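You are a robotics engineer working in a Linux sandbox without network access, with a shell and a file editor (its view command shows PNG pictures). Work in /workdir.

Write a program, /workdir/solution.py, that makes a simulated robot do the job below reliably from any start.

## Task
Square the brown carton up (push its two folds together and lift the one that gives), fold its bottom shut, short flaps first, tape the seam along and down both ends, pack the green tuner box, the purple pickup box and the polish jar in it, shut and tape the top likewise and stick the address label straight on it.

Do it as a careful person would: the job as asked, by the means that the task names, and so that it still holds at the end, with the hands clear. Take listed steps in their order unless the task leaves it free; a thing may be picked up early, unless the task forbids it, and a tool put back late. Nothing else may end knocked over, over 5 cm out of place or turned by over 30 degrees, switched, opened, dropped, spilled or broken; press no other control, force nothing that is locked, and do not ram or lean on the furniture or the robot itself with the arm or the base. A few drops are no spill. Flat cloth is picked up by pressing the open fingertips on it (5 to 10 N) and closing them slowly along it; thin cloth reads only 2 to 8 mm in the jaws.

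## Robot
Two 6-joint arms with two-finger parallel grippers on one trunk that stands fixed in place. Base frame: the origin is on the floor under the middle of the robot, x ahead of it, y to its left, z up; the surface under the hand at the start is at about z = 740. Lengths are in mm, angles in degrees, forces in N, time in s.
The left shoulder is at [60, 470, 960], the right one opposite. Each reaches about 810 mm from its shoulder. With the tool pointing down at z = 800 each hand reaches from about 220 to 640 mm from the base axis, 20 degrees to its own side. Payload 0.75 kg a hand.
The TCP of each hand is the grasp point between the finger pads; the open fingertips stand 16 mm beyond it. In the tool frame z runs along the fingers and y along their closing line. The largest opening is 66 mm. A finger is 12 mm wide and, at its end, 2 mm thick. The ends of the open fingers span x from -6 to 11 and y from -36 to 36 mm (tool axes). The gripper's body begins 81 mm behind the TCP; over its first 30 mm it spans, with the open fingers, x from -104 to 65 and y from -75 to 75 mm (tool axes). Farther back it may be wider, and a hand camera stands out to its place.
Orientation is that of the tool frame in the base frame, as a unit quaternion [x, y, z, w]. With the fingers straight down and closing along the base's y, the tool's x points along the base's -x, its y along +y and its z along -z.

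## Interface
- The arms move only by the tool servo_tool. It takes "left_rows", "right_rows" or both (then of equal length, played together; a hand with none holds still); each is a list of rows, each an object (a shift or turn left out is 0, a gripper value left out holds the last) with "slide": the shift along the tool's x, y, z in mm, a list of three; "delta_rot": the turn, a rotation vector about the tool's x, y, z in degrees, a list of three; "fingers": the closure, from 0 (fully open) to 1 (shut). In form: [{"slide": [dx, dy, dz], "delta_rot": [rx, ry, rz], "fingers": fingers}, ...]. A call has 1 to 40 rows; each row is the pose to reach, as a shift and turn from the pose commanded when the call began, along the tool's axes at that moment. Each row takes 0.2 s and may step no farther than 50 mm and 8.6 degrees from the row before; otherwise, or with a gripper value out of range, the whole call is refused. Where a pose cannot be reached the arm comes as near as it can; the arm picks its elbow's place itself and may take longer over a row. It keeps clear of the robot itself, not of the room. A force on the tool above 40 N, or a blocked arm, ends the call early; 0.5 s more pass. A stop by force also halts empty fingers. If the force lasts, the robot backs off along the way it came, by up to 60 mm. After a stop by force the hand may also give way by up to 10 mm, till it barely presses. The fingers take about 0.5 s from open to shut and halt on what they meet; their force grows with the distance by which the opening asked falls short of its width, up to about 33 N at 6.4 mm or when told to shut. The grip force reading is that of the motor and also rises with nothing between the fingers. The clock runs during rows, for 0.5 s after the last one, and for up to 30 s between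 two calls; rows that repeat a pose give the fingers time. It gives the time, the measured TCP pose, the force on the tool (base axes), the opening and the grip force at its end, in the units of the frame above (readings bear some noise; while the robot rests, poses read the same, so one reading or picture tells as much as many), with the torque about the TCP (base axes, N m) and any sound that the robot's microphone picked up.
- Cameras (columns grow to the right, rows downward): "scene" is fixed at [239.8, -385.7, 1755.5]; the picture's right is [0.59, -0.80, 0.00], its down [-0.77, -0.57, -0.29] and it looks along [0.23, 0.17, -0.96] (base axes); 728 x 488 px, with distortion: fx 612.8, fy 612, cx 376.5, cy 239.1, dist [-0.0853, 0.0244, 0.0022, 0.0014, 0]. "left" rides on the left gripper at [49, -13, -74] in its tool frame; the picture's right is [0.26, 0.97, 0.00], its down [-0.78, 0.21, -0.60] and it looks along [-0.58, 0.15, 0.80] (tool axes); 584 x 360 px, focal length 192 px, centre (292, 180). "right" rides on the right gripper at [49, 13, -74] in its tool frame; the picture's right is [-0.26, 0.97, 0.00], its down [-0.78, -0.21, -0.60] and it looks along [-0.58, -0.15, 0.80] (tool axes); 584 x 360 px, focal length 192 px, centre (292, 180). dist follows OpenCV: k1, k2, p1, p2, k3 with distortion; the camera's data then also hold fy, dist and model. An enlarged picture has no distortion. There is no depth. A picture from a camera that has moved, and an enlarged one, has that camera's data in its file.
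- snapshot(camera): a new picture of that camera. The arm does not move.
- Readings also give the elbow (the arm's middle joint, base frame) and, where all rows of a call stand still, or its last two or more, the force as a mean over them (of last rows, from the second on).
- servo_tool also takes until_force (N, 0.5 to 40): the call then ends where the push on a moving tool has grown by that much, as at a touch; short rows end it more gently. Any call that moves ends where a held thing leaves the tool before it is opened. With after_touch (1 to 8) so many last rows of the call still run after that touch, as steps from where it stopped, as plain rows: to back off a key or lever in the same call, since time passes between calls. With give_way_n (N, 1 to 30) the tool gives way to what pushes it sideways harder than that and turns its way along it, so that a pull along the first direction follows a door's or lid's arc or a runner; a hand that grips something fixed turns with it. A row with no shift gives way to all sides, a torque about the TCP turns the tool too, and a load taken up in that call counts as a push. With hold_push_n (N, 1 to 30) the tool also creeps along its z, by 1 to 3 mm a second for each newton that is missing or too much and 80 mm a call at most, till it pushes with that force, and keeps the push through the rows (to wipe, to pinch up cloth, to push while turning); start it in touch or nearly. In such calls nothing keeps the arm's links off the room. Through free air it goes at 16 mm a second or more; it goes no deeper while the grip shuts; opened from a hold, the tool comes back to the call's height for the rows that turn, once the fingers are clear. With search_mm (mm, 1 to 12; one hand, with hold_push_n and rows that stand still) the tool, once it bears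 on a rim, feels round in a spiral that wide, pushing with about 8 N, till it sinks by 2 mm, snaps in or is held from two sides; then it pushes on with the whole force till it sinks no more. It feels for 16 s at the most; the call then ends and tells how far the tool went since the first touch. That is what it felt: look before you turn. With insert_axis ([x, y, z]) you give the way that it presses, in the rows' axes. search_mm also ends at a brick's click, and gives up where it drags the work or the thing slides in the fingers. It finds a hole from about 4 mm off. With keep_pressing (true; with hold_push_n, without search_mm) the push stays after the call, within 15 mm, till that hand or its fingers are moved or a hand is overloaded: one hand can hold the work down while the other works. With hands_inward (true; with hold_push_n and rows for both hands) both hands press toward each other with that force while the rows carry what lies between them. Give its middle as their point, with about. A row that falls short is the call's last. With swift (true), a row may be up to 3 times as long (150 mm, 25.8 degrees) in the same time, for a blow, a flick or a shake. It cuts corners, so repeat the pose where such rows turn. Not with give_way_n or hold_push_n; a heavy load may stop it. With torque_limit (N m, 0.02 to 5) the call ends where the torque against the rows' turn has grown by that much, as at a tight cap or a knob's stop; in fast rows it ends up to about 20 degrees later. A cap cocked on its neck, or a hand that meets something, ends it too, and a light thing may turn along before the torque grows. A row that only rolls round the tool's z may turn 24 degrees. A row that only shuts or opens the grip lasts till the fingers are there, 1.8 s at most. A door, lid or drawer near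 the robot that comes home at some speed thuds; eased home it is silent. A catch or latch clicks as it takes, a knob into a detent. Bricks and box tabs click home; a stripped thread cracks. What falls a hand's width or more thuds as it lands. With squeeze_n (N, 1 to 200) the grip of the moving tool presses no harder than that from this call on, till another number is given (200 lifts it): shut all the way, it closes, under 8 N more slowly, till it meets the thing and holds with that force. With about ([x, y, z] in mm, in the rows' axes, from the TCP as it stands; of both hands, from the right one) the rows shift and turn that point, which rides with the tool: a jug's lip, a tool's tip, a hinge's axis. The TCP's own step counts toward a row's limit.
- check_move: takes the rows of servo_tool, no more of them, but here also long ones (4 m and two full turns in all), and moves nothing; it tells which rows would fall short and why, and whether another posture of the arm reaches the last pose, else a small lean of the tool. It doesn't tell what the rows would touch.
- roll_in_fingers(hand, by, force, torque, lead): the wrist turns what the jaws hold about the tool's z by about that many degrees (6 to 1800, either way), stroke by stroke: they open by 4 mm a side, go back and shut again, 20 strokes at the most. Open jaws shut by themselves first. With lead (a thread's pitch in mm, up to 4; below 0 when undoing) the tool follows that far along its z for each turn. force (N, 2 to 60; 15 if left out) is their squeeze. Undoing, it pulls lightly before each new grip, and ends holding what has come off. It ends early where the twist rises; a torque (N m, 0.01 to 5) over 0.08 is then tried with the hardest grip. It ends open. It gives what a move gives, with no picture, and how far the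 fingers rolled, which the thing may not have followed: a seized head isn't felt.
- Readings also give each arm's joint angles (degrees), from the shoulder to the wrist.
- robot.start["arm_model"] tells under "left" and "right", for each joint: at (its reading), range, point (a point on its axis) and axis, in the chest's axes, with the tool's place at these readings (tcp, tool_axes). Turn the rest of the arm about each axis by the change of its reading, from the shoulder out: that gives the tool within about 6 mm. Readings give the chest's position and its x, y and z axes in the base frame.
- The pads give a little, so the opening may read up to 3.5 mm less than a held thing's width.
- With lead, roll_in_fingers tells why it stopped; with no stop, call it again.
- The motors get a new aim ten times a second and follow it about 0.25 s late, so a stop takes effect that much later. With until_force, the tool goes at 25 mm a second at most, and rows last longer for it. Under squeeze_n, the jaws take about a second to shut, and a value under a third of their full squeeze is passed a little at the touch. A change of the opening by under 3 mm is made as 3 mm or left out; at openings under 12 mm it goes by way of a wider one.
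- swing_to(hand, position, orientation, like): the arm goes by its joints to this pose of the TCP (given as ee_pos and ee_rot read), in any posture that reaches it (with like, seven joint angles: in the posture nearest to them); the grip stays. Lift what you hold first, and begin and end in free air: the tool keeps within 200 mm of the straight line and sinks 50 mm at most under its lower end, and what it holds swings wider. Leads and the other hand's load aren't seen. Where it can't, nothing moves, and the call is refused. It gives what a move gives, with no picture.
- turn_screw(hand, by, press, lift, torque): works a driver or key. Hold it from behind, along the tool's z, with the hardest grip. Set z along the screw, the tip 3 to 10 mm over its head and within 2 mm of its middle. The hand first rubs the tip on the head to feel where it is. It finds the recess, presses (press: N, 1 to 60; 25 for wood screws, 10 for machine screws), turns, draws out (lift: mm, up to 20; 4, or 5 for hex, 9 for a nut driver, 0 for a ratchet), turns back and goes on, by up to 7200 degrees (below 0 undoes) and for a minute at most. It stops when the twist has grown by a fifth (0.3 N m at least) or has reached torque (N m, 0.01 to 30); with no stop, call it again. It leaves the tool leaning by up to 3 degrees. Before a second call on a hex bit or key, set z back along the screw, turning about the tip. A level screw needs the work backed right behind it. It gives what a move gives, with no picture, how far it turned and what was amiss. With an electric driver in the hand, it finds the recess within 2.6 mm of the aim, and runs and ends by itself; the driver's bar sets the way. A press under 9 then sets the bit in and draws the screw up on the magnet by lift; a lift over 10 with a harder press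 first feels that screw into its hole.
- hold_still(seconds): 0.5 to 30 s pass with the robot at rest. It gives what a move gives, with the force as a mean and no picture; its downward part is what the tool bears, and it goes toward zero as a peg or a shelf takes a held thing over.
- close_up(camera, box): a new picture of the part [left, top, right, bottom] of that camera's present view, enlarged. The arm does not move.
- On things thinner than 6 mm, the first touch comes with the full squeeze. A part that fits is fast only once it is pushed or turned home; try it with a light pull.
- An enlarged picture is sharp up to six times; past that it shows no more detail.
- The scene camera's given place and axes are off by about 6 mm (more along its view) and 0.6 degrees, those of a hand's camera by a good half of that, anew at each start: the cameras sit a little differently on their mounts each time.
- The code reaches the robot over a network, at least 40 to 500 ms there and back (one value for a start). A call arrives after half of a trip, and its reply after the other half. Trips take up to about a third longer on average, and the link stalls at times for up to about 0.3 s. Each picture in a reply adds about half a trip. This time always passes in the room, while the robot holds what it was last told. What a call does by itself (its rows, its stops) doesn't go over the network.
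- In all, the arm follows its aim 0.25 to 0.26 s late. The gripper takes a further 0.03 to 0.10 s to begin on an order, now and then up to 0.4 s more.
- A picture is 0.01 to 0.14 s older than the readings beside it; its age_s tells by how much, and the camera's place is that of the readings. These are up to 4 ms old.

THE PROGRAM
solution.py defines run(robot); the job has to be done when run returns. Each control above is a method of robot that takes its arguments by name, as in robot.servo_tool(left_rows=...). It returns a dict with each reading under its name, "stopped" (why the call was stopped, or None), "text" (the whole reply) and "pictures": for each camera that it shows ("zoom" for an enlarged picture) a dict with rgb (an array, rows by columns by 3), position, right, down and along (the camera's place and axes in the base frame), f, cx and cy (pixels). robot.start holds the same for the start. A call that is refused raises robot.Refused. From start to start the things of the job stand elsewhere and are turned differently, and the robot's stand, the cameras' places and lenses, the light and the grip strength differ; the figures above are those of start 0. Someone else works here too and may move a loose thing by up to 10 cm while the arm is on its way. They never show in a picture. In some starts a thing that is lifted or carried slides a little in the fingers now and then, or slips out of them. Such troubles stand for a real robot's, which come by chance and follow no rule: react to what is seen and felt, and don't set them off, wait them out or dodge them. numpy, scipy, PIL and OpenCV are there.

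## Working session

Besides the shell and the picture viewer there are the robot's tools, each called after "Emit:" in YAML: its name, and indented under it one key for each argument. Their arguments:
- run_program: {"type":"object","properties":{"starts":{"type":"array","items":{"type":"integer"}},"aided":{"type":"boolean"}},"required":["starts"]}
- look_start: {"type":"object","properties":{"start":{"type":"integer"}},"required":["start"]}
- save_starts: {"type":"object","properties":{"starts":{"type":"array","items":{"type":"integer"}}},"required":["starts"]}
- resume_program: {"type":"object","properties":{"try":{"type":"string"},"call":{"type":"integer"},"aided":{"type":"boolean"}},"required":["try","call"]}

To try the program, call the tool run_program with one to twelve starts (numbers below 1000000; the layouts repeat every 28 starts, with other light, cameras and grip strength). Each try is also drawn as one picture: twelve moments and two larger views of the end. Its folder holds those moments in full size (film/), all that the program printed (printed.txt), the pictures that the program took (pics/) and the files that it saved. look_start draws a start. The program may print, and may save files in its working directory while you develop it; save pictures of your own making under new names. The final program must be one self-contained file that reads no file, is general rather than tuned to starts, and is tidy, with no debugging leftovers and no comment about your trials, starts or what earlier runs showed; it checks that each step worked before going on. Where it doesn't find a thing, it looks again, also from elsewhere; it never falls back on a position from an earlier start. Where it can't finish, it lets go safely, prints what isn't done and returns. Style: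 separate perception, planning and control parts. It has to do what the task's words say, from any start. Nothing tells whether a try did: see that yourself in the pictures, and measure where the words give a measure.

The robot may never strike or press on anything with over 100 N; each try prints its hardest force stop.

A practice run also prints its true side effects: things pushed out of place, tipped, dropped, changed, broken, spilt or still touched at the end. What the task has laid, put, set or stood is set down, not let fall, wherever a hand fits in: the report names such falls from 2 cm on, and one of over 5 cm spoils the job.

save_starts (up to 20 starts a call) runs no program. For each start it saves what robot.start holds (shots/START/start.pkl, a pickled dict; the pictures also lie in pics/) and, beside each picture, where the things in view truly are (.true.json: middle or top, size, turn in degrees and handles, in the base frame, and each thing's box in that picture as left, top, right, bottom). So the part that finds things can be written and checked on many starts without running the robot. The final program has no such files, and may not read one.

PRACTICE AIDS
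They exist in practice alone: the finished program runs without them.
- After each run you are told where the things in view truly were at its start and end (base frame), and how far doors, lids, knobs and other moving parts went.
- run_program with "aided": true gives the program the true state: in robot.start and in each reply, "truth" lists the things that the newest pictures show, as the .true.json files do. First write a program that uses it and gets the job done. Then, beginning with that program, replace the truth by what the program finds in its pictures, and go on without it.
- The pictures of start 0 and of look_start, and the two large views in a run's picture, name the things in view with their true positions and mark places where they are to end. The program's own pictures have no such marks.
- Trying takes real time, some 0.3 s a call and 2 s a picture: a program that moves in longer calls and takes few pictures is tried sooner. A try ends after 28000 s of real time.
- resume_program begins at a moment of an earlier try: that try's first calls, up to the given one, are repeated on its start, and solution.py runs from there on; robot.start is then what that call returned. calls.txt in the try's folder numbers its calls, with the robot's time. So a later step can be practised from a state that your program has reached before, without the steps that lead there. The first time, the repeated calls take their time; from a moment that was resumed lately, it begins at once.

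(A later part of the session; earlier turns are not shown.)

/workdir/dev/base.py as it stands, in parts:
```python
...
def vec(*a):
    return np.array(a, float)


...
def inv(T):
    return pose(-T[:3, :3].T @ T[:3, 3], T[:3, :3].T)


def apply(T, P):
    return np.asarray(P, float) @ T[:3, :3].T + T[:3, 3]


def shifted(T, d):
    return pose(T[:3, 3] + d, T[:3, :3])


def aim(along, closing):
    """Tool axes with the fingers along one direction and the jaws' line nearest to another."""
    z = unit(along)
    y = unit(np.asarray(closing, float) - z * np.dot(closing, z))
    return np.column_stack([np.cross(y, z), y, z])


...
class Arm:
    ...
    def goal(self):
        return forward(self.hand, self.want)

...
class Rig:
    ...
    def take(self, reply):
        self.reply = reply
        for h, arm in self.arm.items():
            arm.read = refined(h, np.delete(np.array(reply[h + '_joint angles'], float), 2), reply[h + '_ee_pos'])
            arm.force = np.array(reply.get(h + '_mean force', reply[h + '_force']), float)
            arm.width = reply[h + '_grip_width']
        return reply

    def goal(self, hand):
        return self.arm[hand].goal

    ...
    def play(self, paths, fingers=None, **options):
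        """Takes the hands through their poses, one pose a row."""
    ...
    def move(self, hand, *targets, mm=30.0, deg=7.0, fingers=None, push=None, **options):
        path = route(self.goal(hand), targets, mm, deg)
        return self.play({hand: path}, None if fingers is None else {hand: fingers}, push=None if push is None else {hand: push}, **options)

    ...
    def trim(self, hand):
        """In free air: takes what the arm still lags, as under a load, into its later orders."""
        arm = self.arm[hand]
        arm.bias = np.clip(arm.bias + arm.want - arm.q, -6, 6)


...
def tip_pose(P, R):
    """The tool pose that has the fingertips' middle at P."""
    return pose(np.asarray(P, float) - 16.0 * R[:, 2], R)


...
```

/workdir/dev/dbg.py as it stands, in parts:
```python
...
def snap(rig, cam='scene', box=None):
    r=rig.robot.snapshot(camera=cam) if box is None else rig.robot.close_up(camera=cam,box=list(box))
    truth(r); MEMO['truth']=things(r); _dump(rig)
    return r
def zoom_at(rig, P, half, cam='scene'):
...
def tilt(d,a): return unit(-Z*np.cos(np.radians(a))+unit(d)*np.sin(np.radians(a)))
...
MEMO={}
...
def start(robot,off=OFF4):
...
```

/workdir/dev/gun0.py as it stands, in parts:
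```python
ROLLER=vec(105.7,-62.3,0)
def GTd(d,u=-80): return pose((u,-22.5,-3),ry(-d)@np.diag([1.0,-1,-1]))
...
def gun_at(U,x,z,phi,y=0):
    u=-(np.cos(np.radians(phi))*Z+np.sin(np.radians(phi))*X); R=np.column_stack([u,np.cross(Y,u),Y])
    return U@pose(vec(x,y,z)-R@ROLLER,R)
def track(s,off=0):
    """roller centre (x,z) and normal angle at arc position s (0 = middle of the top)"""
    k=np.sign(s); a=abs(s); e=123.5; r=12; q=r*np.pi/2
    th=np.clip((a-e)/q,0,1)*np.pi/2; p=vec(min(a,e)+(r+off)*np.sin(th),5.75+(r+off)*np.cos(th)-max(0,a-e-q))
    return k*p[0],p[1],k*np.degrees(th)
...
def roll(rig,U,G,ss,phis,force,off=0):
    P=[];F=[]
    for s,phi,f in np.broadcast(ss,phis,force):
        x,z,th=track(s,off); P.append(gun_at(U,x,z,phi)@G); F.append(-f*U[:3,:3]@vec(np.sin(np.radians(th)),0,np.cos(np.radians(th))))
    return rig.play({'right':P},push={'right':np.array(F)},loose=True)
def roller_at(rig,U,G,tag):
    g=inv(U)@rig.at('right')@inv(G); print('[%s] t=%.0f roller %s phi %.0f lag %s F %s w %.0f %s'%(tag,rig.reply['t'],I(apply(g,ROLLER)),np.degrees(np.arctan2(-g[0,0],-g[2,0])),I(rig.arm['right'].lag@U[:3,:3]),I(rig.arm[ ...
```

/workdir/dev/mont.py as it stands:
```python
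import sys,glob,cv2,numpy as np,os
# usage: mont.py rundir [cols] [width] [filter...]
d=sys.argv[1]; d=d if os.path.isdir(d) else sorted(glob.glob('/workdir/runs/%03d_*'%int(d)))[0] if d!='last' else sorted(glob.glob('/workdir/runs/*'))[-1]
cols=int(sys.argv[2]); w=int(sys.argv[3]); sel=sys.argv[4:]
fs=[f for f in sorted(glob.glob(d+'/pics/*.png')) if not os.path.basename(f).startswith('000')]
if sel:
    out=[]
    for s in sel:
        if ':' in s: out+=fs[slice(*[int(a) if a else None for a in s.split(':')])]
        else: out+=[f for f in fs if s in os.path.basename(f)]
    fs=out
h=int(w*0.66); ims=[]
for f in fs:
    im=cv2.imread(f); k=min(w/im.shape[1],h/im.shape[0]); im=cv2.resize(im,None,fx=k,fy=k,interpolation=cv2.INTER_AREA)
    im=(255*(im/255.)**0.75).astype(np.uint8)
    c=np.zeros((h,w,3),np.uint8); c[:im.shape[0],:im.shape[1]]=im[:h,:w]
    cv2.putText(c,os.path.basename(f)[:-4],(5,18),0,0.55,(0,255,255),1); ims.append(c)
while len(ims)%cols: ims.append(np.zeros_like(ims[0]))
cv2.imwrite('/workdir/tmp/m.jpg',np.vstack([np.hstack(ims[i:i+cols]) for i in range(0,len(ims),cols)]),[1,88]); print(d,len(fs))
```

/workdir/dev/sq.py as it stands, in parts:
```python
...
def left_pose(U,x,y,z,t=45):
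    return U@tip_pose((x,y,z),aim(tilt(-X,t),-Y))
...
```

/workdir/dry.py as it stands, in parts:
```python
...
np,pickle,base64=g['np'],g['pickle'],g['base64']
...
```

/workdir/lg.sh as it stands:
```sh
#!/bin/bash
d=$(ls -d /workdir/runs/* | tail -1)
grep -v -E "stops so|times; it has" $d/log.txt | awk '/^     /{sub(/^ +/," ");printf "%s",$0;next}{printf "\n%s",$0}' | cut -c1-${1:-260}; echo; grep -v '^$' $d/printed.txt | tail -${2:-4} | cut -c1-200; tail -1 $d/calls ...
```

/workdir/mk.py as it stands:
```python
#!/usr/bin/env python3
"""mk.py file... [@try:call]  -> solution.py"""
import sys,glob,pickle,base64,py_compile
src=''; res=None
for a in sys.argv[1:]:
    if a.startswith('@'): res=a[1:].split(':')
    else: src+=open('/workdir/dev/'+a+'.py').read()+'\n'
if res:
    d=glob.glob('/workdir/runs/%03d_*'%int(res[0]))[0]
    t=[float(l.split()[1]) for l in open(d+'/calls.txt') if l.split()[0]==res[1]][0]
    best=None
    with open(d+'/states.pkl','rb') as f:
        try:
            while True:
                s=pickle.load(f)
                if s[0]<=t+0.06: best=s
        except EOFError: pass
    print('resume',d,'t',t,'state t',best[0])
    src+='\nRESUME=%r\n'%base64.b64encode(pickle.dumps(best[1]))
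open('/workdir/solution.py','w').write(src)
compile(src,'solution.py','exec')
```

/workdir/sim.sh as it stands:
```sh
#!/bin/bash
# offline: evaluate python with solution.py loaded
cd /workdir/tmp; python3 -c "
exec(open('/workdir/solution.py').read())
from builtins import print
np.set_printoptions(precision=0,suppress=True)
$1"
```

View /workdir/tmp/m.jpg

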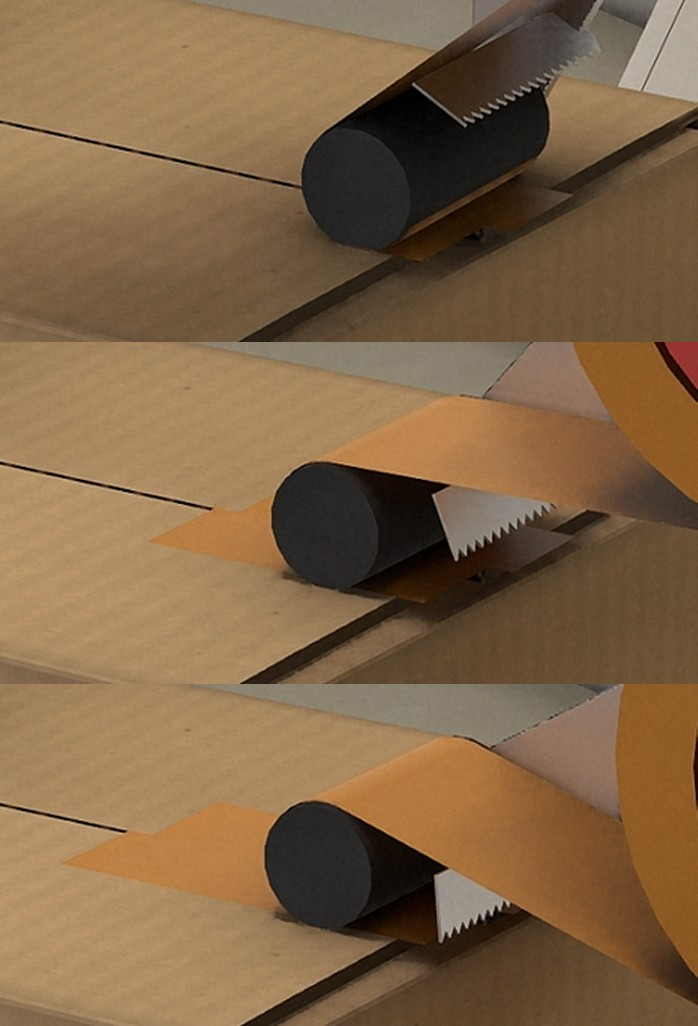

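```bash
cd /workdir; cat > dev/e7.py <<'E'
def run(robot):
    rig=start(robot); U=MEMO['U']; G=GTd(29.5); arm=rig.arm['right']; arm.load=[(3,apply(inv(G),(-15,-8,0)),-3.0*Z)]; arm.point=apply(inv(G),ROLLER); arm.bias[:]=0
    rig.move('left',rig.goal('left'),push=-22*Z)
    s=-(123.5+18.85+32)
    for phi,fs in ((-20,(4,8,12)),(-50,(3,7,12))):
        x,z,_=track(s,22); rig.move('right',gun_at(U,x,z,phi)@G,push=0*Z); rig.trim('right'); rig.move('right',gun_at(U,x+10,z,phi)@G); roller_at(rig,U,G,'beside')
        f0=0
        for f in fs:
            roll(rig,U,G,[s]*4,phi,np.linspace(f0,f,4)); f0=f; rig.take(robot.hold_still(seconds=1.5)); roller_at(rig,U,G,'pressed %d'%f); zoom_at(rig,apply(U,(-125,0,-25)),70)
E
./mk.py base geo dbg sq gun0 e7 @42:145; ./dry.py
```

```text
resume /workdir/runs/042_start4 t 247.0 state t 247.0
dry ok
```

Emit:
resume_program:
  try: "042_start4"
  call: 145
  aided: true

```text
start 4: the program ran to its end; ended at 278 s after 24 calls; force stops 0; side effects: parts carton back bottom is still touched; parts carton front bottom is still touched; pc gun is still touched; picture: runs/044_start4/film.png
truly, at the start (base frame, mm): brown carton middle [445.0, -115.0, 742.0], turned -90.0 degrees; green tuner box middle [444.0, 108.0, 757.0], turned 102.0 degrees; brown carton inside top [400.0, -115.0, 828.0], turned -90.0 degrees; purple pickup box middle [332.0, 126.0, 759.0], turned 155.0 degrees; polish jar middle [353.0, 249.0, 761.0], turned -56.0 degrees; address label middle [516.0, 125.0, 815.0], turned -90.0 degrees; label feeder middle [576.0, 125.0, 777.0], turned -90.0 degrees; brown carton left bottom flap middle [355.0, -80.0, 749.0], turned to 0.0 degrees (shut 90.0, open 0.0); brown carton front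 bottom flap middle [351.0, -115.0, 742.0], turned to 0.0 degrees (shut 90.0, open 0.0); brown carton back bottom flap middle [351.0, -285.0, 752.0], turned to 0.0 degrees (shut 90.0, open 0.0); brown carton left wall middle [445.0, -80.0, 749.0], turned to 2.0 degrees (shut 90.0, open 0.0); brown carton back wall middle [445.0, -285.0, 752.0], turned to 178.0 degrees (shut 90.0, open 0.0); brown carton right bottom flap middle [355.0, -320.0, 745.0], turned to -0.0 degrees (shut 90.0, open 0.0); brown carton right wall middle [445.0, -320.0, 745.0], turned to 2.0 degrees (shut 90.0, open 0.0); brown carton left top flap middle [535.0, -80.0, 749.0], turned to 0.0 degrees (shut 90.0, open 0.0); brown carton front top flap middle [539.0, -115.0, 742.0], turned to 0.0 degrees (shut 90.0, open 0.0)
truly, at the end (base frame, mm): brown carton middle [356.0, -200.0, 876.0], turned -66.0 degrees; green tuner box middle [441.0, 341.0, 757.0], turned 103.0 degrees; brown carton inside top [435.0, -165.0, 921.0], turned -66.0 degrees; purple pickup box middle [333.0, 351.0, 759.0], turned 156.0 degrees; polish jar middle [353.0, 249.0, 761.0], turned -56.0 degrees; brown carton left bottom flap middle [404.0, -96.0, 923.0], turned to 90.0 degrees (shut 90.0, open 0.0); brown carton front bottom flap middle [395.0, -182.0, 927.0], turned to 90.3 degrees (shut 90.0, open 0.0); brown carton back bottom flap middle [477.0, -152.0, 927.0], turned to 90.3 degrees (shut 90.0, open 0.0); red tape gun middle [548.0, -417.0, 938.0], turned 113.0 degrees; brown carton right bottom flap middle [469.0, -239.0, 923.0], turned to 90.0 degrees (shut 90.0, open 0.0); brown carton back wall middle [517.0, -135.0, 876.0], turned to 91.8 degrees (shut 90.0, open 0.0); brown carton right wall middle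 [485.0, -279.0, 876.0], turned to 88.2 degrees (shut 90.0, open 0.0); brown carton front top flap middle [356.0, -199.0, 783.0], turned to 0.6 degrees (shut 90.0, open 0.0); brown carton right top flap middle [485.0, -279.0, 787.0], turned to -0.0 degrees (shut 90.0, open 0.0); leaflet middle [784.0, -200.0, 873.0], turned -90.0 degrees
truly, parts that move: brown carton left bottom flap turns from 90 (shut) to 0 (open) degrees: 0 at the start, 0 to 90 on the way, 90 at the end; brown carton front bottom flap turns from 90 (shut) to 0 (open) degrees: 0 at the start, 0 to 90.3 on the way, 90.3 at the end; brown carton back bottom flap turns from 90 (shut) to 0 (open) degrees: 0 at the start, 0 to 90.3 on the way, 90.3 at the end; brown carton left wall turns from 90 (shut) to 0 (open) degrees: 2 at the start, 2 to 2 on the way, 2 at the end; brown carton back wall turns from 90 (shut) to 0 (open) degrees: 178 at the start, 91.8 to 178 on the way, 91.8 at the end; brown carton right bottom flap turns from 90 (shut) to 0 (open) degrees: -0 at the start, -0 to 90 on the way, 90 at the end; brown carton right wall turns from 90 (shut) to 0 (open) degrees: 2 at the start, 2 to 88.2 on the way, 88.2 at the end; brown carton left top flap turns from 90 (shut) to 0 (open) degrees: 0 at the start, 0 to 0 on the way, 0 at the end
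```

```bash
cd /workdir; ./lg.sh 200; python3 dev/mont.py last 3 500 zoom
```

```text
[beside] t=250 roller -145,2,-30 phi -21 lag 0,0,5 F -8,-13,-4 w 22 
[pressed 4] t=254 roller -130,2,-29 phi -21 lag -2,0,5 F -10,-12,-4 w 22  ~ C 356,-200,876 y-67.0 t90; gun 530,-382,1004 y114.0 t90; wall 88; Blrfb 90,90,90,90
[pressed 8] t=258 roller -126,3,-28 phi -21 lag -6,0,4 F -10,-9,-5 w 22  ~ C 356,-200,876 y-67.0 t90; gun 529,-379,1005 y113.0 t90; wall 88; Blrfb 90,90,90,90
[pressed 12] t=262 roller -115,4,-25 phi -22 lag -14,0,3 F -10,-6,-6 w 23  ~ C 356,-200,876 y-67.0 t90; gun 527,-374,1005 y114.0 t90; wall 88; Blrfb 90,90,90,90
[beside] t=265 roller -147,-2,-28 phi -51 lag 1,2,3 F -10,-9,-8 w 22 
[pressed 3] t=269 roller -130,-1,-29 phi -51 lag -5,2,6 F -10,-10,-9 w 22  ~ C 356,-200,876 y-67.0 t90; gun 549,-418,936 y113.0 t90; wall 88; Blrfb 90,90,90,90
[pressed 7] t=273 roller -129,0,-29 phi -51 lag -5,2,5 F -10,-7,-10 w 22  ~ C 356,-200,876 y-67.0 t90; gun 548,-418,937 y113.0 t90; wall 88; Blrfb 90,90,90,90
[pressed 12] t=277 roller -128,0,-28 phi -51 lag -7,2,3 F -17,-8,-8 w 22  ~ C 356,-200,876 y-66.0 t90; gun 548,-417,938 y113.0 t91; wall 88; Blrfb 90,90,90,90

169 277.3 s close_up
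/workdir/runs/044_start4 6
```

View /workdir/tmp/m.jpg

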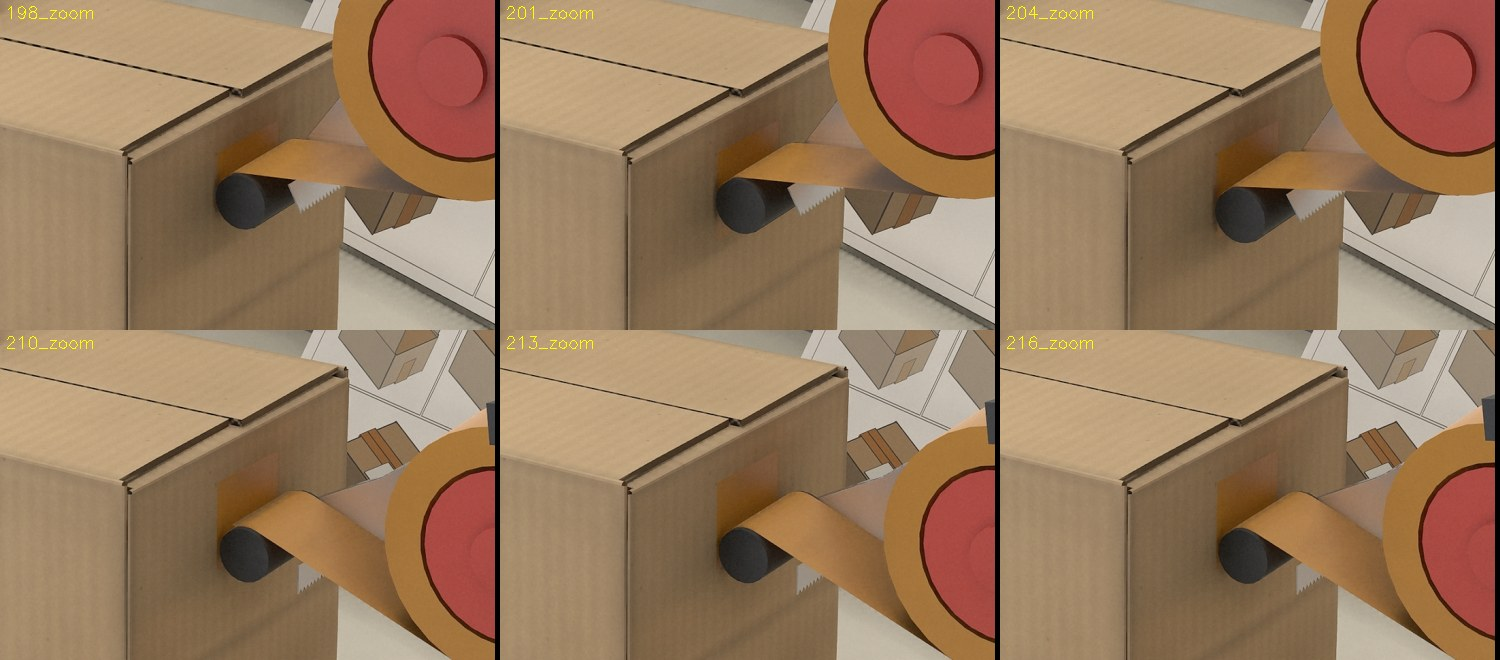

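```bash
cd /workdir; python3 -c "
import cv2,numpy as np
a=[cv2.imread('runs/044_start4/pics/%s_zoom.png'%n) for n in ('198','204','210','216')]
h,w=a[0].shape[:2]
b=[cv2.resize(x[110:380,260:560],None,fx=2,fy=2,interpolation=cv2.INTER_CUBIC) for x in a]
b=[(255*(x/255.)**0.7).astype(np.uint8) for x in b]
cv2.imwrite('tmp/m.jpg',np.vstack([np.hstack(b[:2]),np.hstack(b[2:])]),[1,90])"
```

```text
(no output)
```

View /workdir/tmp/m.jpg

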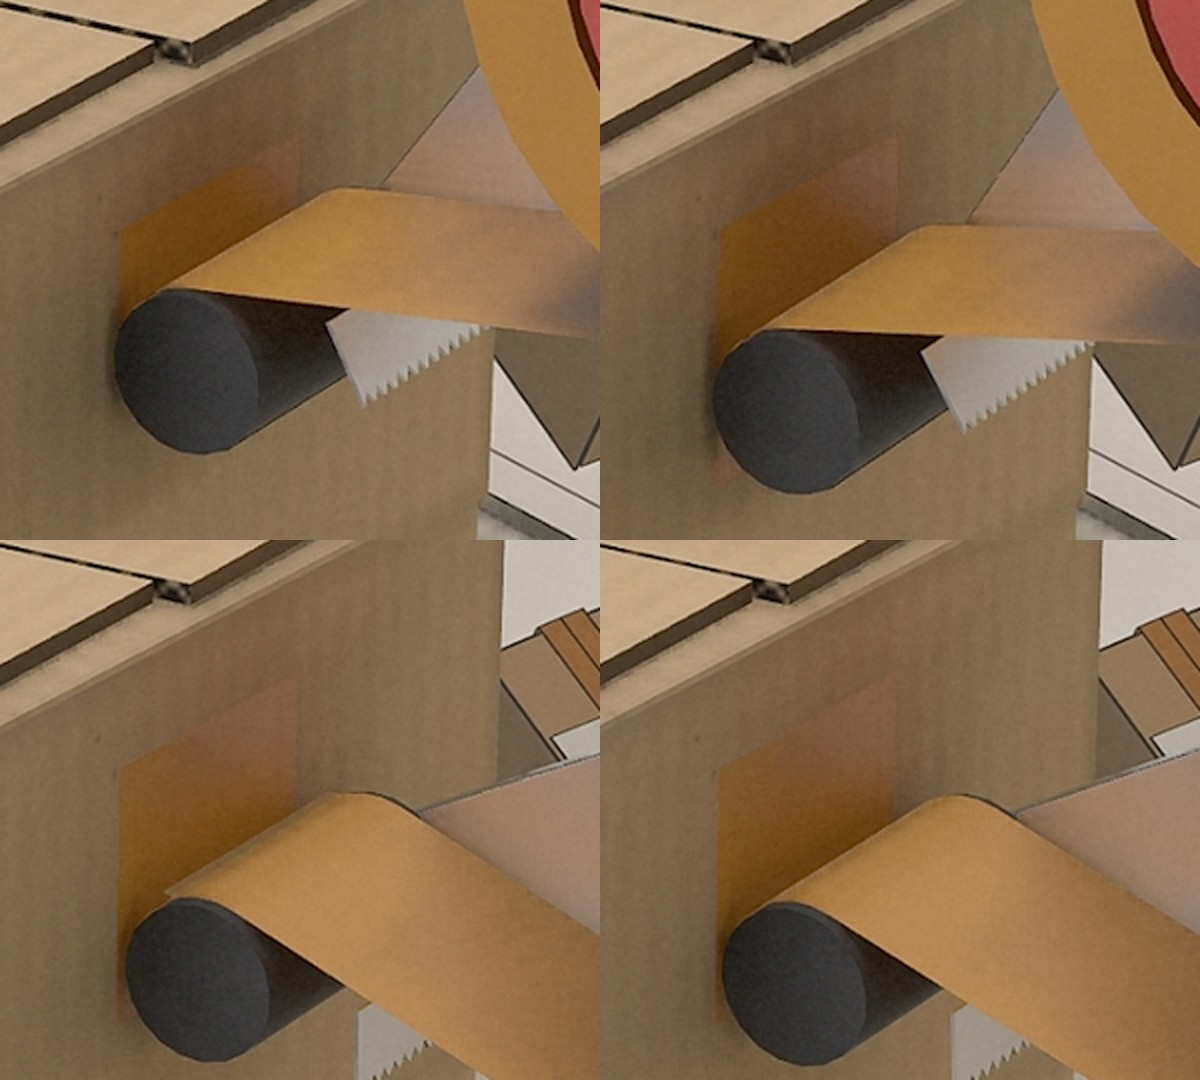

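```bash
cd /workdir; cat > dev/e7.py <<'E'
def run(robot):
    rig=start(robot); U=MEMO['U']; G=GTd(29.5); arm=rig.arm['right']; arm.load=[(3,apply(inv(G),(-15,-8,0)),-3.0*Z)]; arm.point=apply(inv(G),ROLLER); arm.bias[:]=0
    rig.move('left',rig.goal('left'),push=-18*Z)
    s=-(123.5+18.85+32); phi=-45
    x,z,_=track(s,25); rig.move('right',gun_at(U,x,z,phi)@G,push=0*Z); rig.trim('right'); rig.move('right',gun_at(U,x+12,z,phi)@G); roller_at(rig,U,G,'beside')
    roll(rig,U,G,[s]*4,phi,np.linspace(0,4,4),-3); roller_at(rig,U,G,'pressed'); zoom_at(rig,apply(U,(-125,0,-25)),70)
    roll(rig,U,G,np.linspace(s,-142,6),np.linspace(phi,-35,6),5,-3); roller_at(rig,U,G,'up'); zoom_at(rig,apply(U,(-125,0,-25)),70)
    roll(rig,U,G,np.linspace(-142,-120,8),np.linspace(-35,-10,8),np.linspace(5,8,8),-2); roller_at(rig,U,G,'corner'); zoom_at(rig,apply(U,(-125,0,-25)),70)
    roll(rig,U,G,np.linspace(-120,-40,8),np.linspace(-10,5,8),10); roller_at(rig,U,G,'top'); zoom_at(rig,apply(U,(-60,0,-15)),110)
    rig.move('left',left_pose(U,30,0,50),push=0*Z); snap(rig); rig.move('left',left_pose(U,200,-60,120),shifted(left_pose(U,200,-60,120),(0,200,0)))
    roll(rig,U,G,np.linspace(-40,110,14),np.linspace(5,40,14),12); roller_at(rig,U,G,'top'); zoom_at(rig,apply(U,(0,0,-15)),130)
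E
./mk.py base geo dbg sq gun0 e7 @42:145; ./dry.py; ./sim.sh "
import pickle,base64
U=pickle.loads(base64.b64decode(RESUME))['memo']['U']; G=GTd(29.5)
for x,z in ((135,5),(135,-45)):
  for phi in (40,55,65,80): print(x,z,phi,postures('right',gun_at(U,x,z,phi)@G)[:1])
"
```

```text
resume /workdir/runs/042_start4 t 247.0 state t 247.0
dry ok
135 5 40 [array([ 78.,  32.,  60., -68.,  75.,  42.])]
135 5 55 [array([ 81.,  46.,  44., -74.,  83.,  30.])]
135 5 65 [array([ 83.,  57.,  31., -78.,  87.,  19.])]
135 5 80 []
135 -45 40 [array([ 78.,  33.,  68., -70.,  72.,  51.])]
135 -45 55 [array([ 81.,  47.,  51., -75.,  81.,  38.])]
135 -45 65 [array([ 83.,  58.,  39., -78.,  86.,  28.])]
135 -45 80 []
```

```bash
cd /workdir; cat >> dev/e7.py <<'E'
    roll(rig,U,G,np.linspace(110,145,9),np.linspace(40,60,9),np.linspace(10,1.5,9)); roller_at(rig,U,G,'corner'); zoom_at(rig,apply(U,(100,0,0)),100); snap(rig,'right')
    roll(rig,U,G,np.linspace(145,190,6),60,1.5); roller_at(rig,U,G,'down'); zoom_at(rig,apply(U,(100,0,0)),100); snap(rig,'left')
    for phi in (50,40,30):
        rig.move('right',gun_at(U,135.5+(60-phi)*0.5,-54-(60-phi)*0.3,phi)@G,push=0*Z); roller_at(rig,U,G,'cut'); snap(rig,'left')
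    rig.move('right',gun_at(U,190,-60,30)@G); roller_at(rig,U,G,'away'); snap(rig,'left'); snap(rig)
E
sed -i "s/shifted(left_pose(U,200,-60,120),(0,200,0)))/tip_pose((520,170,1000),aim(tilt(-Y,65),X)))/" dev/e7.py
./mk.py base geo dbg sq gun0 e7 @42:145; ./dry.py
```

```text
resume /workdir/runs/042_start4 t 247.0 state t 247.0
dry ok
```

Emit:
resume_program:
  try: "042_start4"
  call: 145
  aided: true

```text
start 4: the program ran to its end; ended at 282 s after 32 calls; force stops 0; side effects: pc gun is still touched; picture: runs/045_start4/film.png
truly, at the start (base frame, mm): brown carton middle [445.0, -115.0, 742.0], turned -90.0 degrees; green tuner box middle [444.0, 108.0, 757.0], turned 102.0 degrees; brown carton inside top [400.0, -115.0, 828.0], turned -90.0 degrees; purple pickup box middle [332.0, 126.0, 759.0], turned 155.0 degrees; polish jar middle [353.0, 249.0, 761.0], turned -56.0 degrees; address label middle [516.0, 125.0, 815.0], turned -90.0 degrees; label feeder middle [576.0, 125.0, 777.0], turned -90.0 degrees; brown carton left bottom flap middle [355.0, -80.0, 749.0], turned to 0.0 degrees (shut 90.0, open 0.0); brown carton front bottom flap middle [351.0, -115.0, 742.0], turned to 0.0 degrees (shut 90.0, open 0.0); brown carton back bottom flap middle [351.0, -285.0, 752.0], turned to 0.0 degrees (shut 90.0, open 0.0); brown carton left wall middle [445.0, -80.0, 749.0], turned to 2.0 degrees (shut 90.0, open 0.0); brown carton back wall middle [445.0, -285.0, 752.0], turned to 178.0 degrees (shut 90.0, open 0.0); brown carton right bottom flap middle [355.0, -320.0, 745.0], turned to -0.0 degrees (shut 90.0, open 0.0); brown carton right wall middle [445.0, -320.0, 745.0], turned to 2.0 degrees (shut 90.0, open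 0.0); brown carton left top flap middle [535.0, -80.0, 749.0], turned to 0.0 degrees (shut 90.0, open 0.0); brown carton front top flap middle [539.0, -115.0, 742.0], turned to 0.0 degrees (shut 90.0, open 0.0)
truly, at the end (base frame, mm): brown carton middle [239.0, 142.0, 876.0], turned -79.0 degrees; address label middle [516.0, 125.0, 815.0], turned -90.0 degrees; red tape gun middle [348.0, 18.0, 998.0], turned -76.0 degrees; brown carton right bottom flap middle [342.0, 79.0, 924.0], turned to 88.8 degrees (shut 90.0, open 0.0); brown carton back bottom flap middle [379.0, 164.0, 957.0], turned to 46.8 degrees (shut 90.0, open 0.0); brown carton front bottom flap middle [273.0, 149.0, 953.0], turned to 53.1 degrees (shut 90.0, open 0.0); brown carton right wall middle [349.0, 37.0, 877.0], turned to 87.8 degrees (shut 90.0, open 0.0); brown carton back wall middle [410.0, 170.0, 877.0], turned to 92.2 degrees (shut 90.0, open 0.0); brown carton left bottom flap middle [307.0, 233.0, 924.0], turned to 88.9 degrees (shut 90.0, open 0.0); brown carton back top flap middle [410.0, 170.0, 783.0], turned to 0.7 degrees (shut 90.0, open 0.0); label feeder middle [576.0, 125.0, 777.0], turned -90.0 degrees; brown carton right top flap middle [349.0, 36.0, 787.0], turned to -0.0 degrees (shut 90.0, open 0.0); brown carton front top flap middle [239.0, 142.0, 783.0], turned to 0.3 degrees (shut 90.0, open 0.0)
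truly, parts that move: brown carton left bottom flap turns from 90 (shut) to 0 (open) degrees: 0 at the start, 0 to 90 on the way, 88.9 at the end; brown carton front bottom flap turns from 90 (shut) to 0 (open) degrees: 0 at the start, 0 to 90.3 on the way, 53.1 at the end; brown carton back bottom flap turns from 90 (shut) to 0 (open) degrees: 0 at the start, 0 to 89.9 on the way, 46.8 at the end; brown carton left wall turns from 90 (shut) to 0 (open) degrees: 2 at the start, 2 to 2 on the way, 2 at the end; brown carton back wall turns from 90 (shut) to 0 (open) degrees: 178 at the start, 91.8 to 178 on the way, 92.2 at the end; brown carton right bottom flap turns from 90 (shut) to 0 (open) degrees: -0 at the start, -0 to 90 on the way, 88.8 at the end; brown carton right wall turns from 90 (shut) to 0 (open) degrees: 2 at the start, 2 to 88.2 on the way, 87.8 at the end; brown carton left top flap turns from 90 (shut) to 0 (open) degrees: 0 at the start, 0 to 0 on the way, 0 at the end
```

```bash
cd /workdir; ./lg.sh 200; python3 dev/mont.py last 4 460
```

```text
[beside] t=251 roller -148,-1,-29 phi -45 lag 0,1,3 F -10,-11,-7 w 22 
[pressed] t=252 roller -133,-1,-28 phi -45 lag 1,0,3 F -13,-9,-9 w 22  heard: rip ~ C 356,-200,876 y-67.0 t90; gun 546,-416,953 y113.0 t90; wall 88; Blrfb 90,90,90,89
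[up] t=255 roller -129,2,0 phi -36 lag -2,0,8 F -6,0,-14 w 22  heard: rip ~ C 356,-200,876 y-67.0 t90; gun 540,-403,1003 y112.0 t91; wall 88; Blrfb 90,90,90,89
[corner] t=258 roller -126,11,-7 phi -9 lag 3,-1,21 F -9,-13,-2 w 22  ~ C 356,-200,876 y-67.0 t90; gun 517,-356,1045 y127.0 t88; wall 88; Blrfb 90,90,90,89
[top] t=260 roller -81,19,-12 phi 11 lag 22,-4,29 F -16,11,-9 w 26  heard: rip ~ C 356,-200,876 y-67.0 t90; gun 479,-281,1064 y-82.0 t80; wall 88; Blrfb 90,90,90,89 ~ C 326,-114,876 y-72.0 t90; gun 46
[top] t=270 roller 124,22,-17 phi 36 lag -2,-7,29 F -17,11,-8 w 22  ~ C 263,57,876 y-77.0 t90; gun 364,-28,1048 y-76.0 t85; wall 87; Blrfb 88,88,56,52
[corner] t=272 roller 135,8,-6 phi 58 lag 5,-1,5 F -24,14,-6 w 22  ~ C 264,69,876 y-76.0 t90; gun 347,32,1036 y-70.0 t88; wall 87; Blrfb 89,88,60,48 ~ C 264,69,876 y-76.0 t90; gun 347,32,1035 y-70.0 t
[down] t=275 roller 126,3,-28 phi 62 lag 6,0,-10 F 8,-5,9 w 22  heard: snap ~ C 264,69,876 y-76.0 t90; gun 349,30,1012 y-70.0 t88; wall 87; Blrfb 89,88,73,46 ~ C 264,69,876 y-76.0 t90; gun 349,30,1012
[cut] t=277 roller 131,3,-41 phi 51 lag 8,0,-14 F 17,-10,6 w 23  ~ C 264,69,876 y-76.0 t90; gun 356,12,1016 y-71.0 t88; wall 87; Blrfb 89,88,74,46
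[cut] t=278 roller 144,6,-59 phi 39 lag 5,-1,-3 F 15,-11,1 w 23  ~ C 248,113,876 y-77.0 t90; gun 358,-2,997 y-73.0 t87; wall 87; Blrfb 89,88,73,46
[cut] t=280 roller 156,11,-77 phi 28 lag 1,-4,12 F 17,-12,-4 w 22  ~ C 245,124,876 y-78.0 t90; gun 363,-17,988 y-76.0 t87; wall 87; Blrfb 88,88,53,46
[away] t=281 roller 193,12,-68 phi 28 lag 3,-5,6 F -19,13,-6 w 22  ~ C 239,142,876 y-79.0 t90; gun 348,18,998 y-76.0 t87; wall 87; Blrfb 88,88,53,46 ~ C 239,142,876 y-79.0 t90; gun 348,18,998 y-76.0 t

177 281.8 s snapshot
/workdir/runs/045_start4 16
```

View /workdir/tmp/m.jpg

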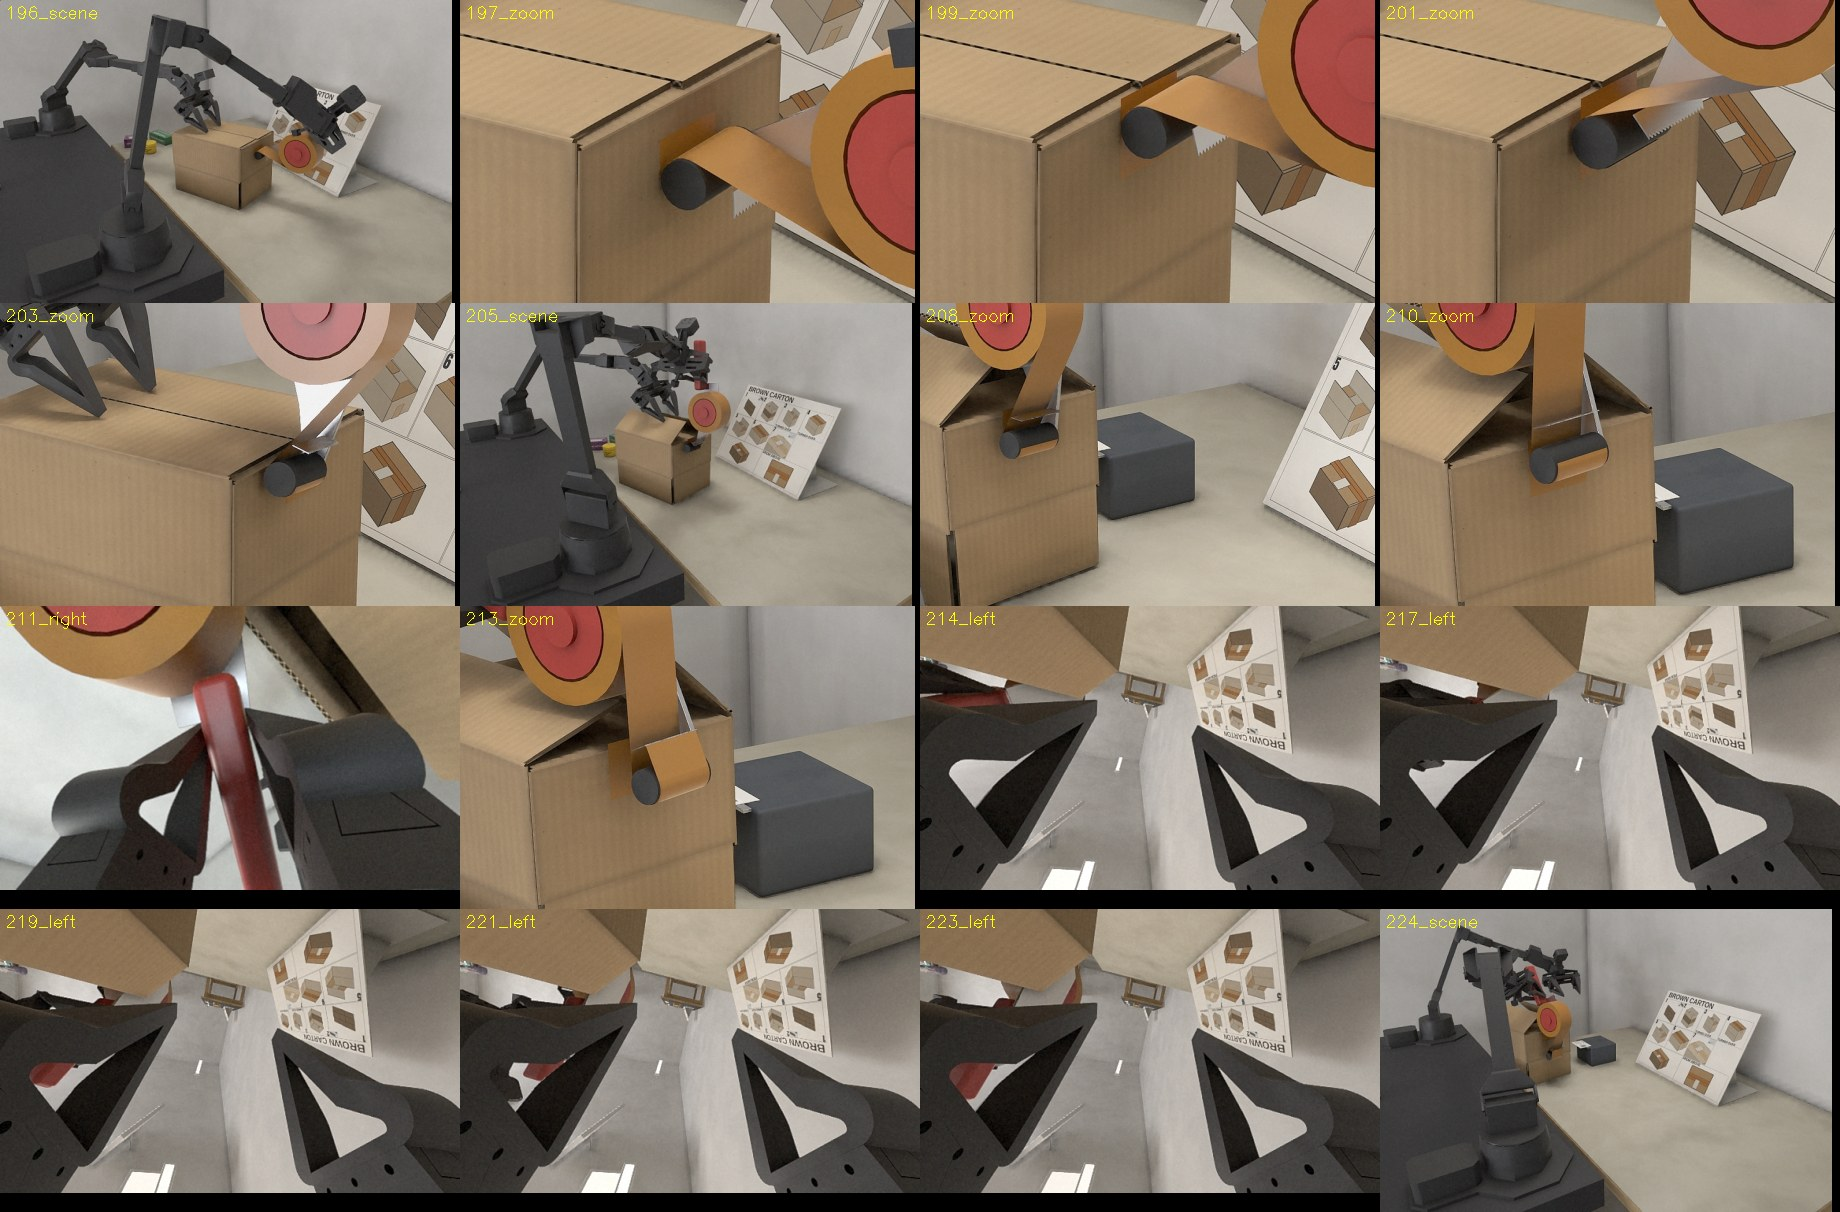

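```bash
cd /workdir; cat > dev/e7.py <<'E'
def go(rig,U,G,pts,n=6):
    """pts: (x,z,phi,fx,fz); from the last one on"""
    P=[];F=[]; a=np.array(MEMO['g'],float)
    for b in pts:
        b=np.array(b,float); k=max(1,int(max(np.linalg.norm((b-a)[:2])/n,abs(b-a)[2]/4,np.abs(b-a)[3:].max()/3)+.99))
        for t in np.linspace(a,b,k+1)[1:]: P.append(gun_at(U,t[0],t[1],t[2])@G); F.append(U[:3,:3]@vec(t[3],0,t[4]))
        a=b
    MEMO['g']=a
    return rig.play({'right':P},push={'right':np.array(F)},loose=True)
def run(robot):
    rig=start(robot); U=MEMO['U']; G=GTd(29.5); arm=rig.arm['right']; arm.load=[(3,apply(inv(G),(-15,-8,0)),-3.0*Z)]; arm.point=apply(inv(G),ROLLER); arm.bias[:]=0
    rig.move('left',rig.goal('left'),push=-14*Z)
    rig.move('right',gun_at(U,-160,-55,-5)@G,push=0*Z); rig.trim('right'); MEMO['g']=(-160,-55,-5,0,0)
    go(rig,U,G,[(-145,-50,-5,0,0)]); roller_at(rig,U,G,'beside'); zoom_at(rig,apply(U,(-125,0,-25)),70)
    go(rig,U,G,[(-128,-33,-5,1,1)],3); roller_at(rig,U,G,'pressed'); zoom_at(rig,apply(U,(-125,0,-25)),70)
    go(rig,U,G,[(-128,-10,-5,2,3)]); roller_at(rig,U,G,'up'); zoom_at(rig,apply(U,(-125,0,-25)),70)
    go(rig,U,G,[(-128,22,-5,2,3)]); roller_at(rig,U,G,'corner'); zoom_at(rig,apply(U,(-125,0,-25)),70)
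    go(rig,U,G,[(-115,22,-5,3,0),(-100,18,-8,3,-8),(-40,18,-12,3,-10)]); roller_at(rig,U,G,'top'); zoom_at(rig,apply(U,(-60,0,-15)),110)
    rig.move('left',left_pose(U,30,0,50),push=0*Z); snap(rig); rig.move('left',left_pose(U,200,-60,120),tip_pose((520,170,1000),aim(tilt(-Y,65),X)))
    go(rig,U,G,[(20,18,-12,3,-10)],10); roller_at(rig,U,G,'top'); zoom_at(rig,apply(U,(0,0,-15)),130)
    go(rig,U,G,[(110,18,-12,3,-10)],10); roller_at(rig,U,G,'top'); zoom_at(rig,apply(U,(0,0,-15)),130)
E
./mk.py base geo dbg sq gun0 e7 @42:145; ./dry.py
```

```text
resume /workdir/runs/042_start4 t 247.0 state t 247.0
dry ok
```

Emit:
resume_program:
  try: "042_start4"
  call: 145
  aided: true

```text
start 4: the program ran to its end; ended at 272 s after 20 calls; force stops 0; side effects: pc gun is still touched; picture: runs/046_start4/film.png
truly, at the start (base frame, mm): brown carton middle [445.0, -115.0, 742.0], turned -90.0 degrees; green tuner box middle [444.0, 108.0, 757.0], turned 102.0 degrees; brown carton inside top [400.0, -115.0, 828.0], turned -90.0 degrees; purple pickup box middle [332.0, 126.0, 759.0], turned 155.0 degrees; polish jar middle [353.0, 249.0, 761.0], turned -56.0 degrees; address label middle [516.0, 125.0, 815.0], turned -90.0 degrees; label feeder middle [576.0, 125.0, 777.0], turned -90.0 degrees; brown carton left bottom flap middle [355.0, -80.0, 749.0], turned to 0.0 degrees (shut 90.0, open 0.0); brown carton front bottom flap middle [351.0, -115.0, 742.0], turned to 0.0 degrees (shut 90.0, open 0.0); brown carton back bottom flap middle [351.0, -285.0, 752.0], turned to 0.0 degrees (shut 90.0, open 0.0); brown carton left wall middle [445.0, -80.0, 749.0], turned to 2.0 degrees (shut 90.0, open 0.0); brown carton back wall middle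 [445.0, -285.0, 752.0], turned to 178.0 degrees (shut 90.0, open 0.0); brown carton right bottom flap middle [355.0, -320.0, 745.0], turned to -0.0 degrees (shut 90.0, open 0.0); brown carton right wall middle [445.0, -320.0, 745.0], turned to 2.0 degrees (shut 90.0, open 0.0); brown carton left top flap middle [535.0, -80.0, 749.0], turned to 0.0 degrees (shut 90.0, open 0.0); brown carton front top flap middle [539.0, -115.0, 742.0], turned to 0.0 degrees (shut 90.0, open 0.0)
truly, at the end (base frame, mm): brown carton middle [355.0, -198.0, 877.0], turned -67.0 degrees; green tuner box middle [441.0, 341.0, 757.0], turned 103.0 degrees; brown carton inside top [435.0, -164.0, 922.0], turned -67.0 degrees; purple pickup box middle [333.0, 351.0, 759.0], turned 156.0 degrees; polish jar middle [353.0, 249.0, 761.0], turned -56.0 degrees; red tape gun middle [419.0, -140.0, 1063.0], turned 115.0 degrees; brown carton front bottom flap middle [395.0, -181.0, 927.0], turned to 90.3 degrees (shut 90.0, open 0.0); brown carton left bottom flap middle [404.0, -94.0, 923.0], turned to 90.0 degrees (shut 90.0, open 0.0); brown carton back bottom flap middle [477.0, -151.0, 927.0], turned to 90.3 degrees (shut 90.0, open 0.0); brown carton right bottom flap middle [468.0, -238.0, 924.0], turned to 90.0 degrees (shut 90.0, open 0.0); brown carton back wall middle [517.0, -135.0, 877.0], turned to 91.9 degrees (shut 90.0, open 0.0); brown carton right wall middle [484.0, -278.0, 877.0], turned to 88.1 degrees (shut 90.0, open 0.0); brown carton left top flap middle [388.0, -55.0, 786.0], turned to 0.0 degrees (shut 90.0, open 0.0); brown carton front top flap middle [356.0, -199.0, 783.0], turned to 0.5 degrees (shut 90.0, open 0.0); brown carton right top flap middle [484.0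, -279.0, 788.0], turned to -0.0 degrees (shut 90.0, open 0.0)
truly, parts that move: brown carton left bottom flap turns from 90 (shut) to 0 (open) degrees: 0 at the start, 0 to 90 on the way, 90 at the end; brown carton front bottom flap turns from 90 (shut) to 0 (open) degrees: 0 at the start, 0 to 90.3 on the way, 90.3 at the end; brown carton back bottom flap turns from 90 (shut) to 0 (open) degrees: 0 at the start, 0 to 90.3 on the way, 90.3 at the end; brown carton left wall turns from 90 (shut) to 0 (open) degrees: 2 at the start, 2 to 2 on the way, 2 at the end; brown carton back wall turns from 90 (shut) to 0 (open) degrees: 178 at the start, 91.9 to 178 on the way, 91.9 at the end; brown carton right bottom flap turns from 90 (shut) to 0 (open) degrees: -0 at the start, -0 to 90 on the way, 90 at the end; brown carton right wall turns from 90 (shut) to 0 (open) degrees: 2 at the start, 2 to 88.1 on the way, 88.1 at the end; brown carton left top flap turns from 90 (shut) to 0 (open) degrees: 0 at the start, 0 to 0 on the way, 0 at the end
```

```bash
cd /workdir; ./lg.sh 200; python3 dev/mont.py last 4 460 1:9
```

```text
[beside] t=250 roller -144,1,-52 phi -5 lag -1,-1,2 F -4,-12,-6 w 22  ~ C 356,-199,876 y-67.0 t90; gun 521,-363,1006 y111.0 t90; wall 88; Blrfb 89,89,90,89
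[pressed] t=254 roller -130,1,-35 phi -5 lag 1,-2,2 F -3,-2,-10 w 22  ~ C 356,-200,876 y-67.0 t90; gun 515,-349,1024 y106.0 t91; wall 88; Blrfb 89,89,90,89
[up] t=255 roller -129,0,-9 phi -5 lag -1,-1,-2 F -2,-3,-13 w 22  ~ C 356,-200,876 y-67.0 t90; gun 516,-348,1050 y104.0 t91; wall 88; Blrfb 89,89,90,89
[corner] t=258 roller -117,-1,25 phi -7 lag -6,0,-2 F 1,-2,-12 w 22  ~ C 356,-200,876 y-67.0 t90; gun 514,-340,1081 y106.0 t91; wall 88; Blrfb 89,89,90,89
[top] t=262 roller -31,7,19 phi -13 lag -5,-6,1 F -1,-9,6 w 22  heard: rip, rip ~ C 356,-200,876 y-67.0 t90; gun 478,-277,1065 y113.0 t90; wall 88; Blrfb 90,90,90,90 ~ C 356,-199,876 y-67.0 t90; gun 4
[top] t=269 roller 30,7,19 phi -14 lag -4,-5,2 F -4,9,1 w 22  heard: rip ~ C 356,-199,876 y-67.0 t90; gun 456,-222,1064 y114.0 t90; wall 88; Blrfb 90,90,90,90
[top] t=272 roller 120,9,19 phi -14 lag -4,-7,2 F -7,8,2 w 22  heard: rip, rip ~ C 355,-198,877 y-67.0 t90; gun 418,-140,1064 y115.0 t90; wall 88; Blrfb 90,90,90,90

165 272.3 s close_up
/workdir/runs/046_start4 8
```

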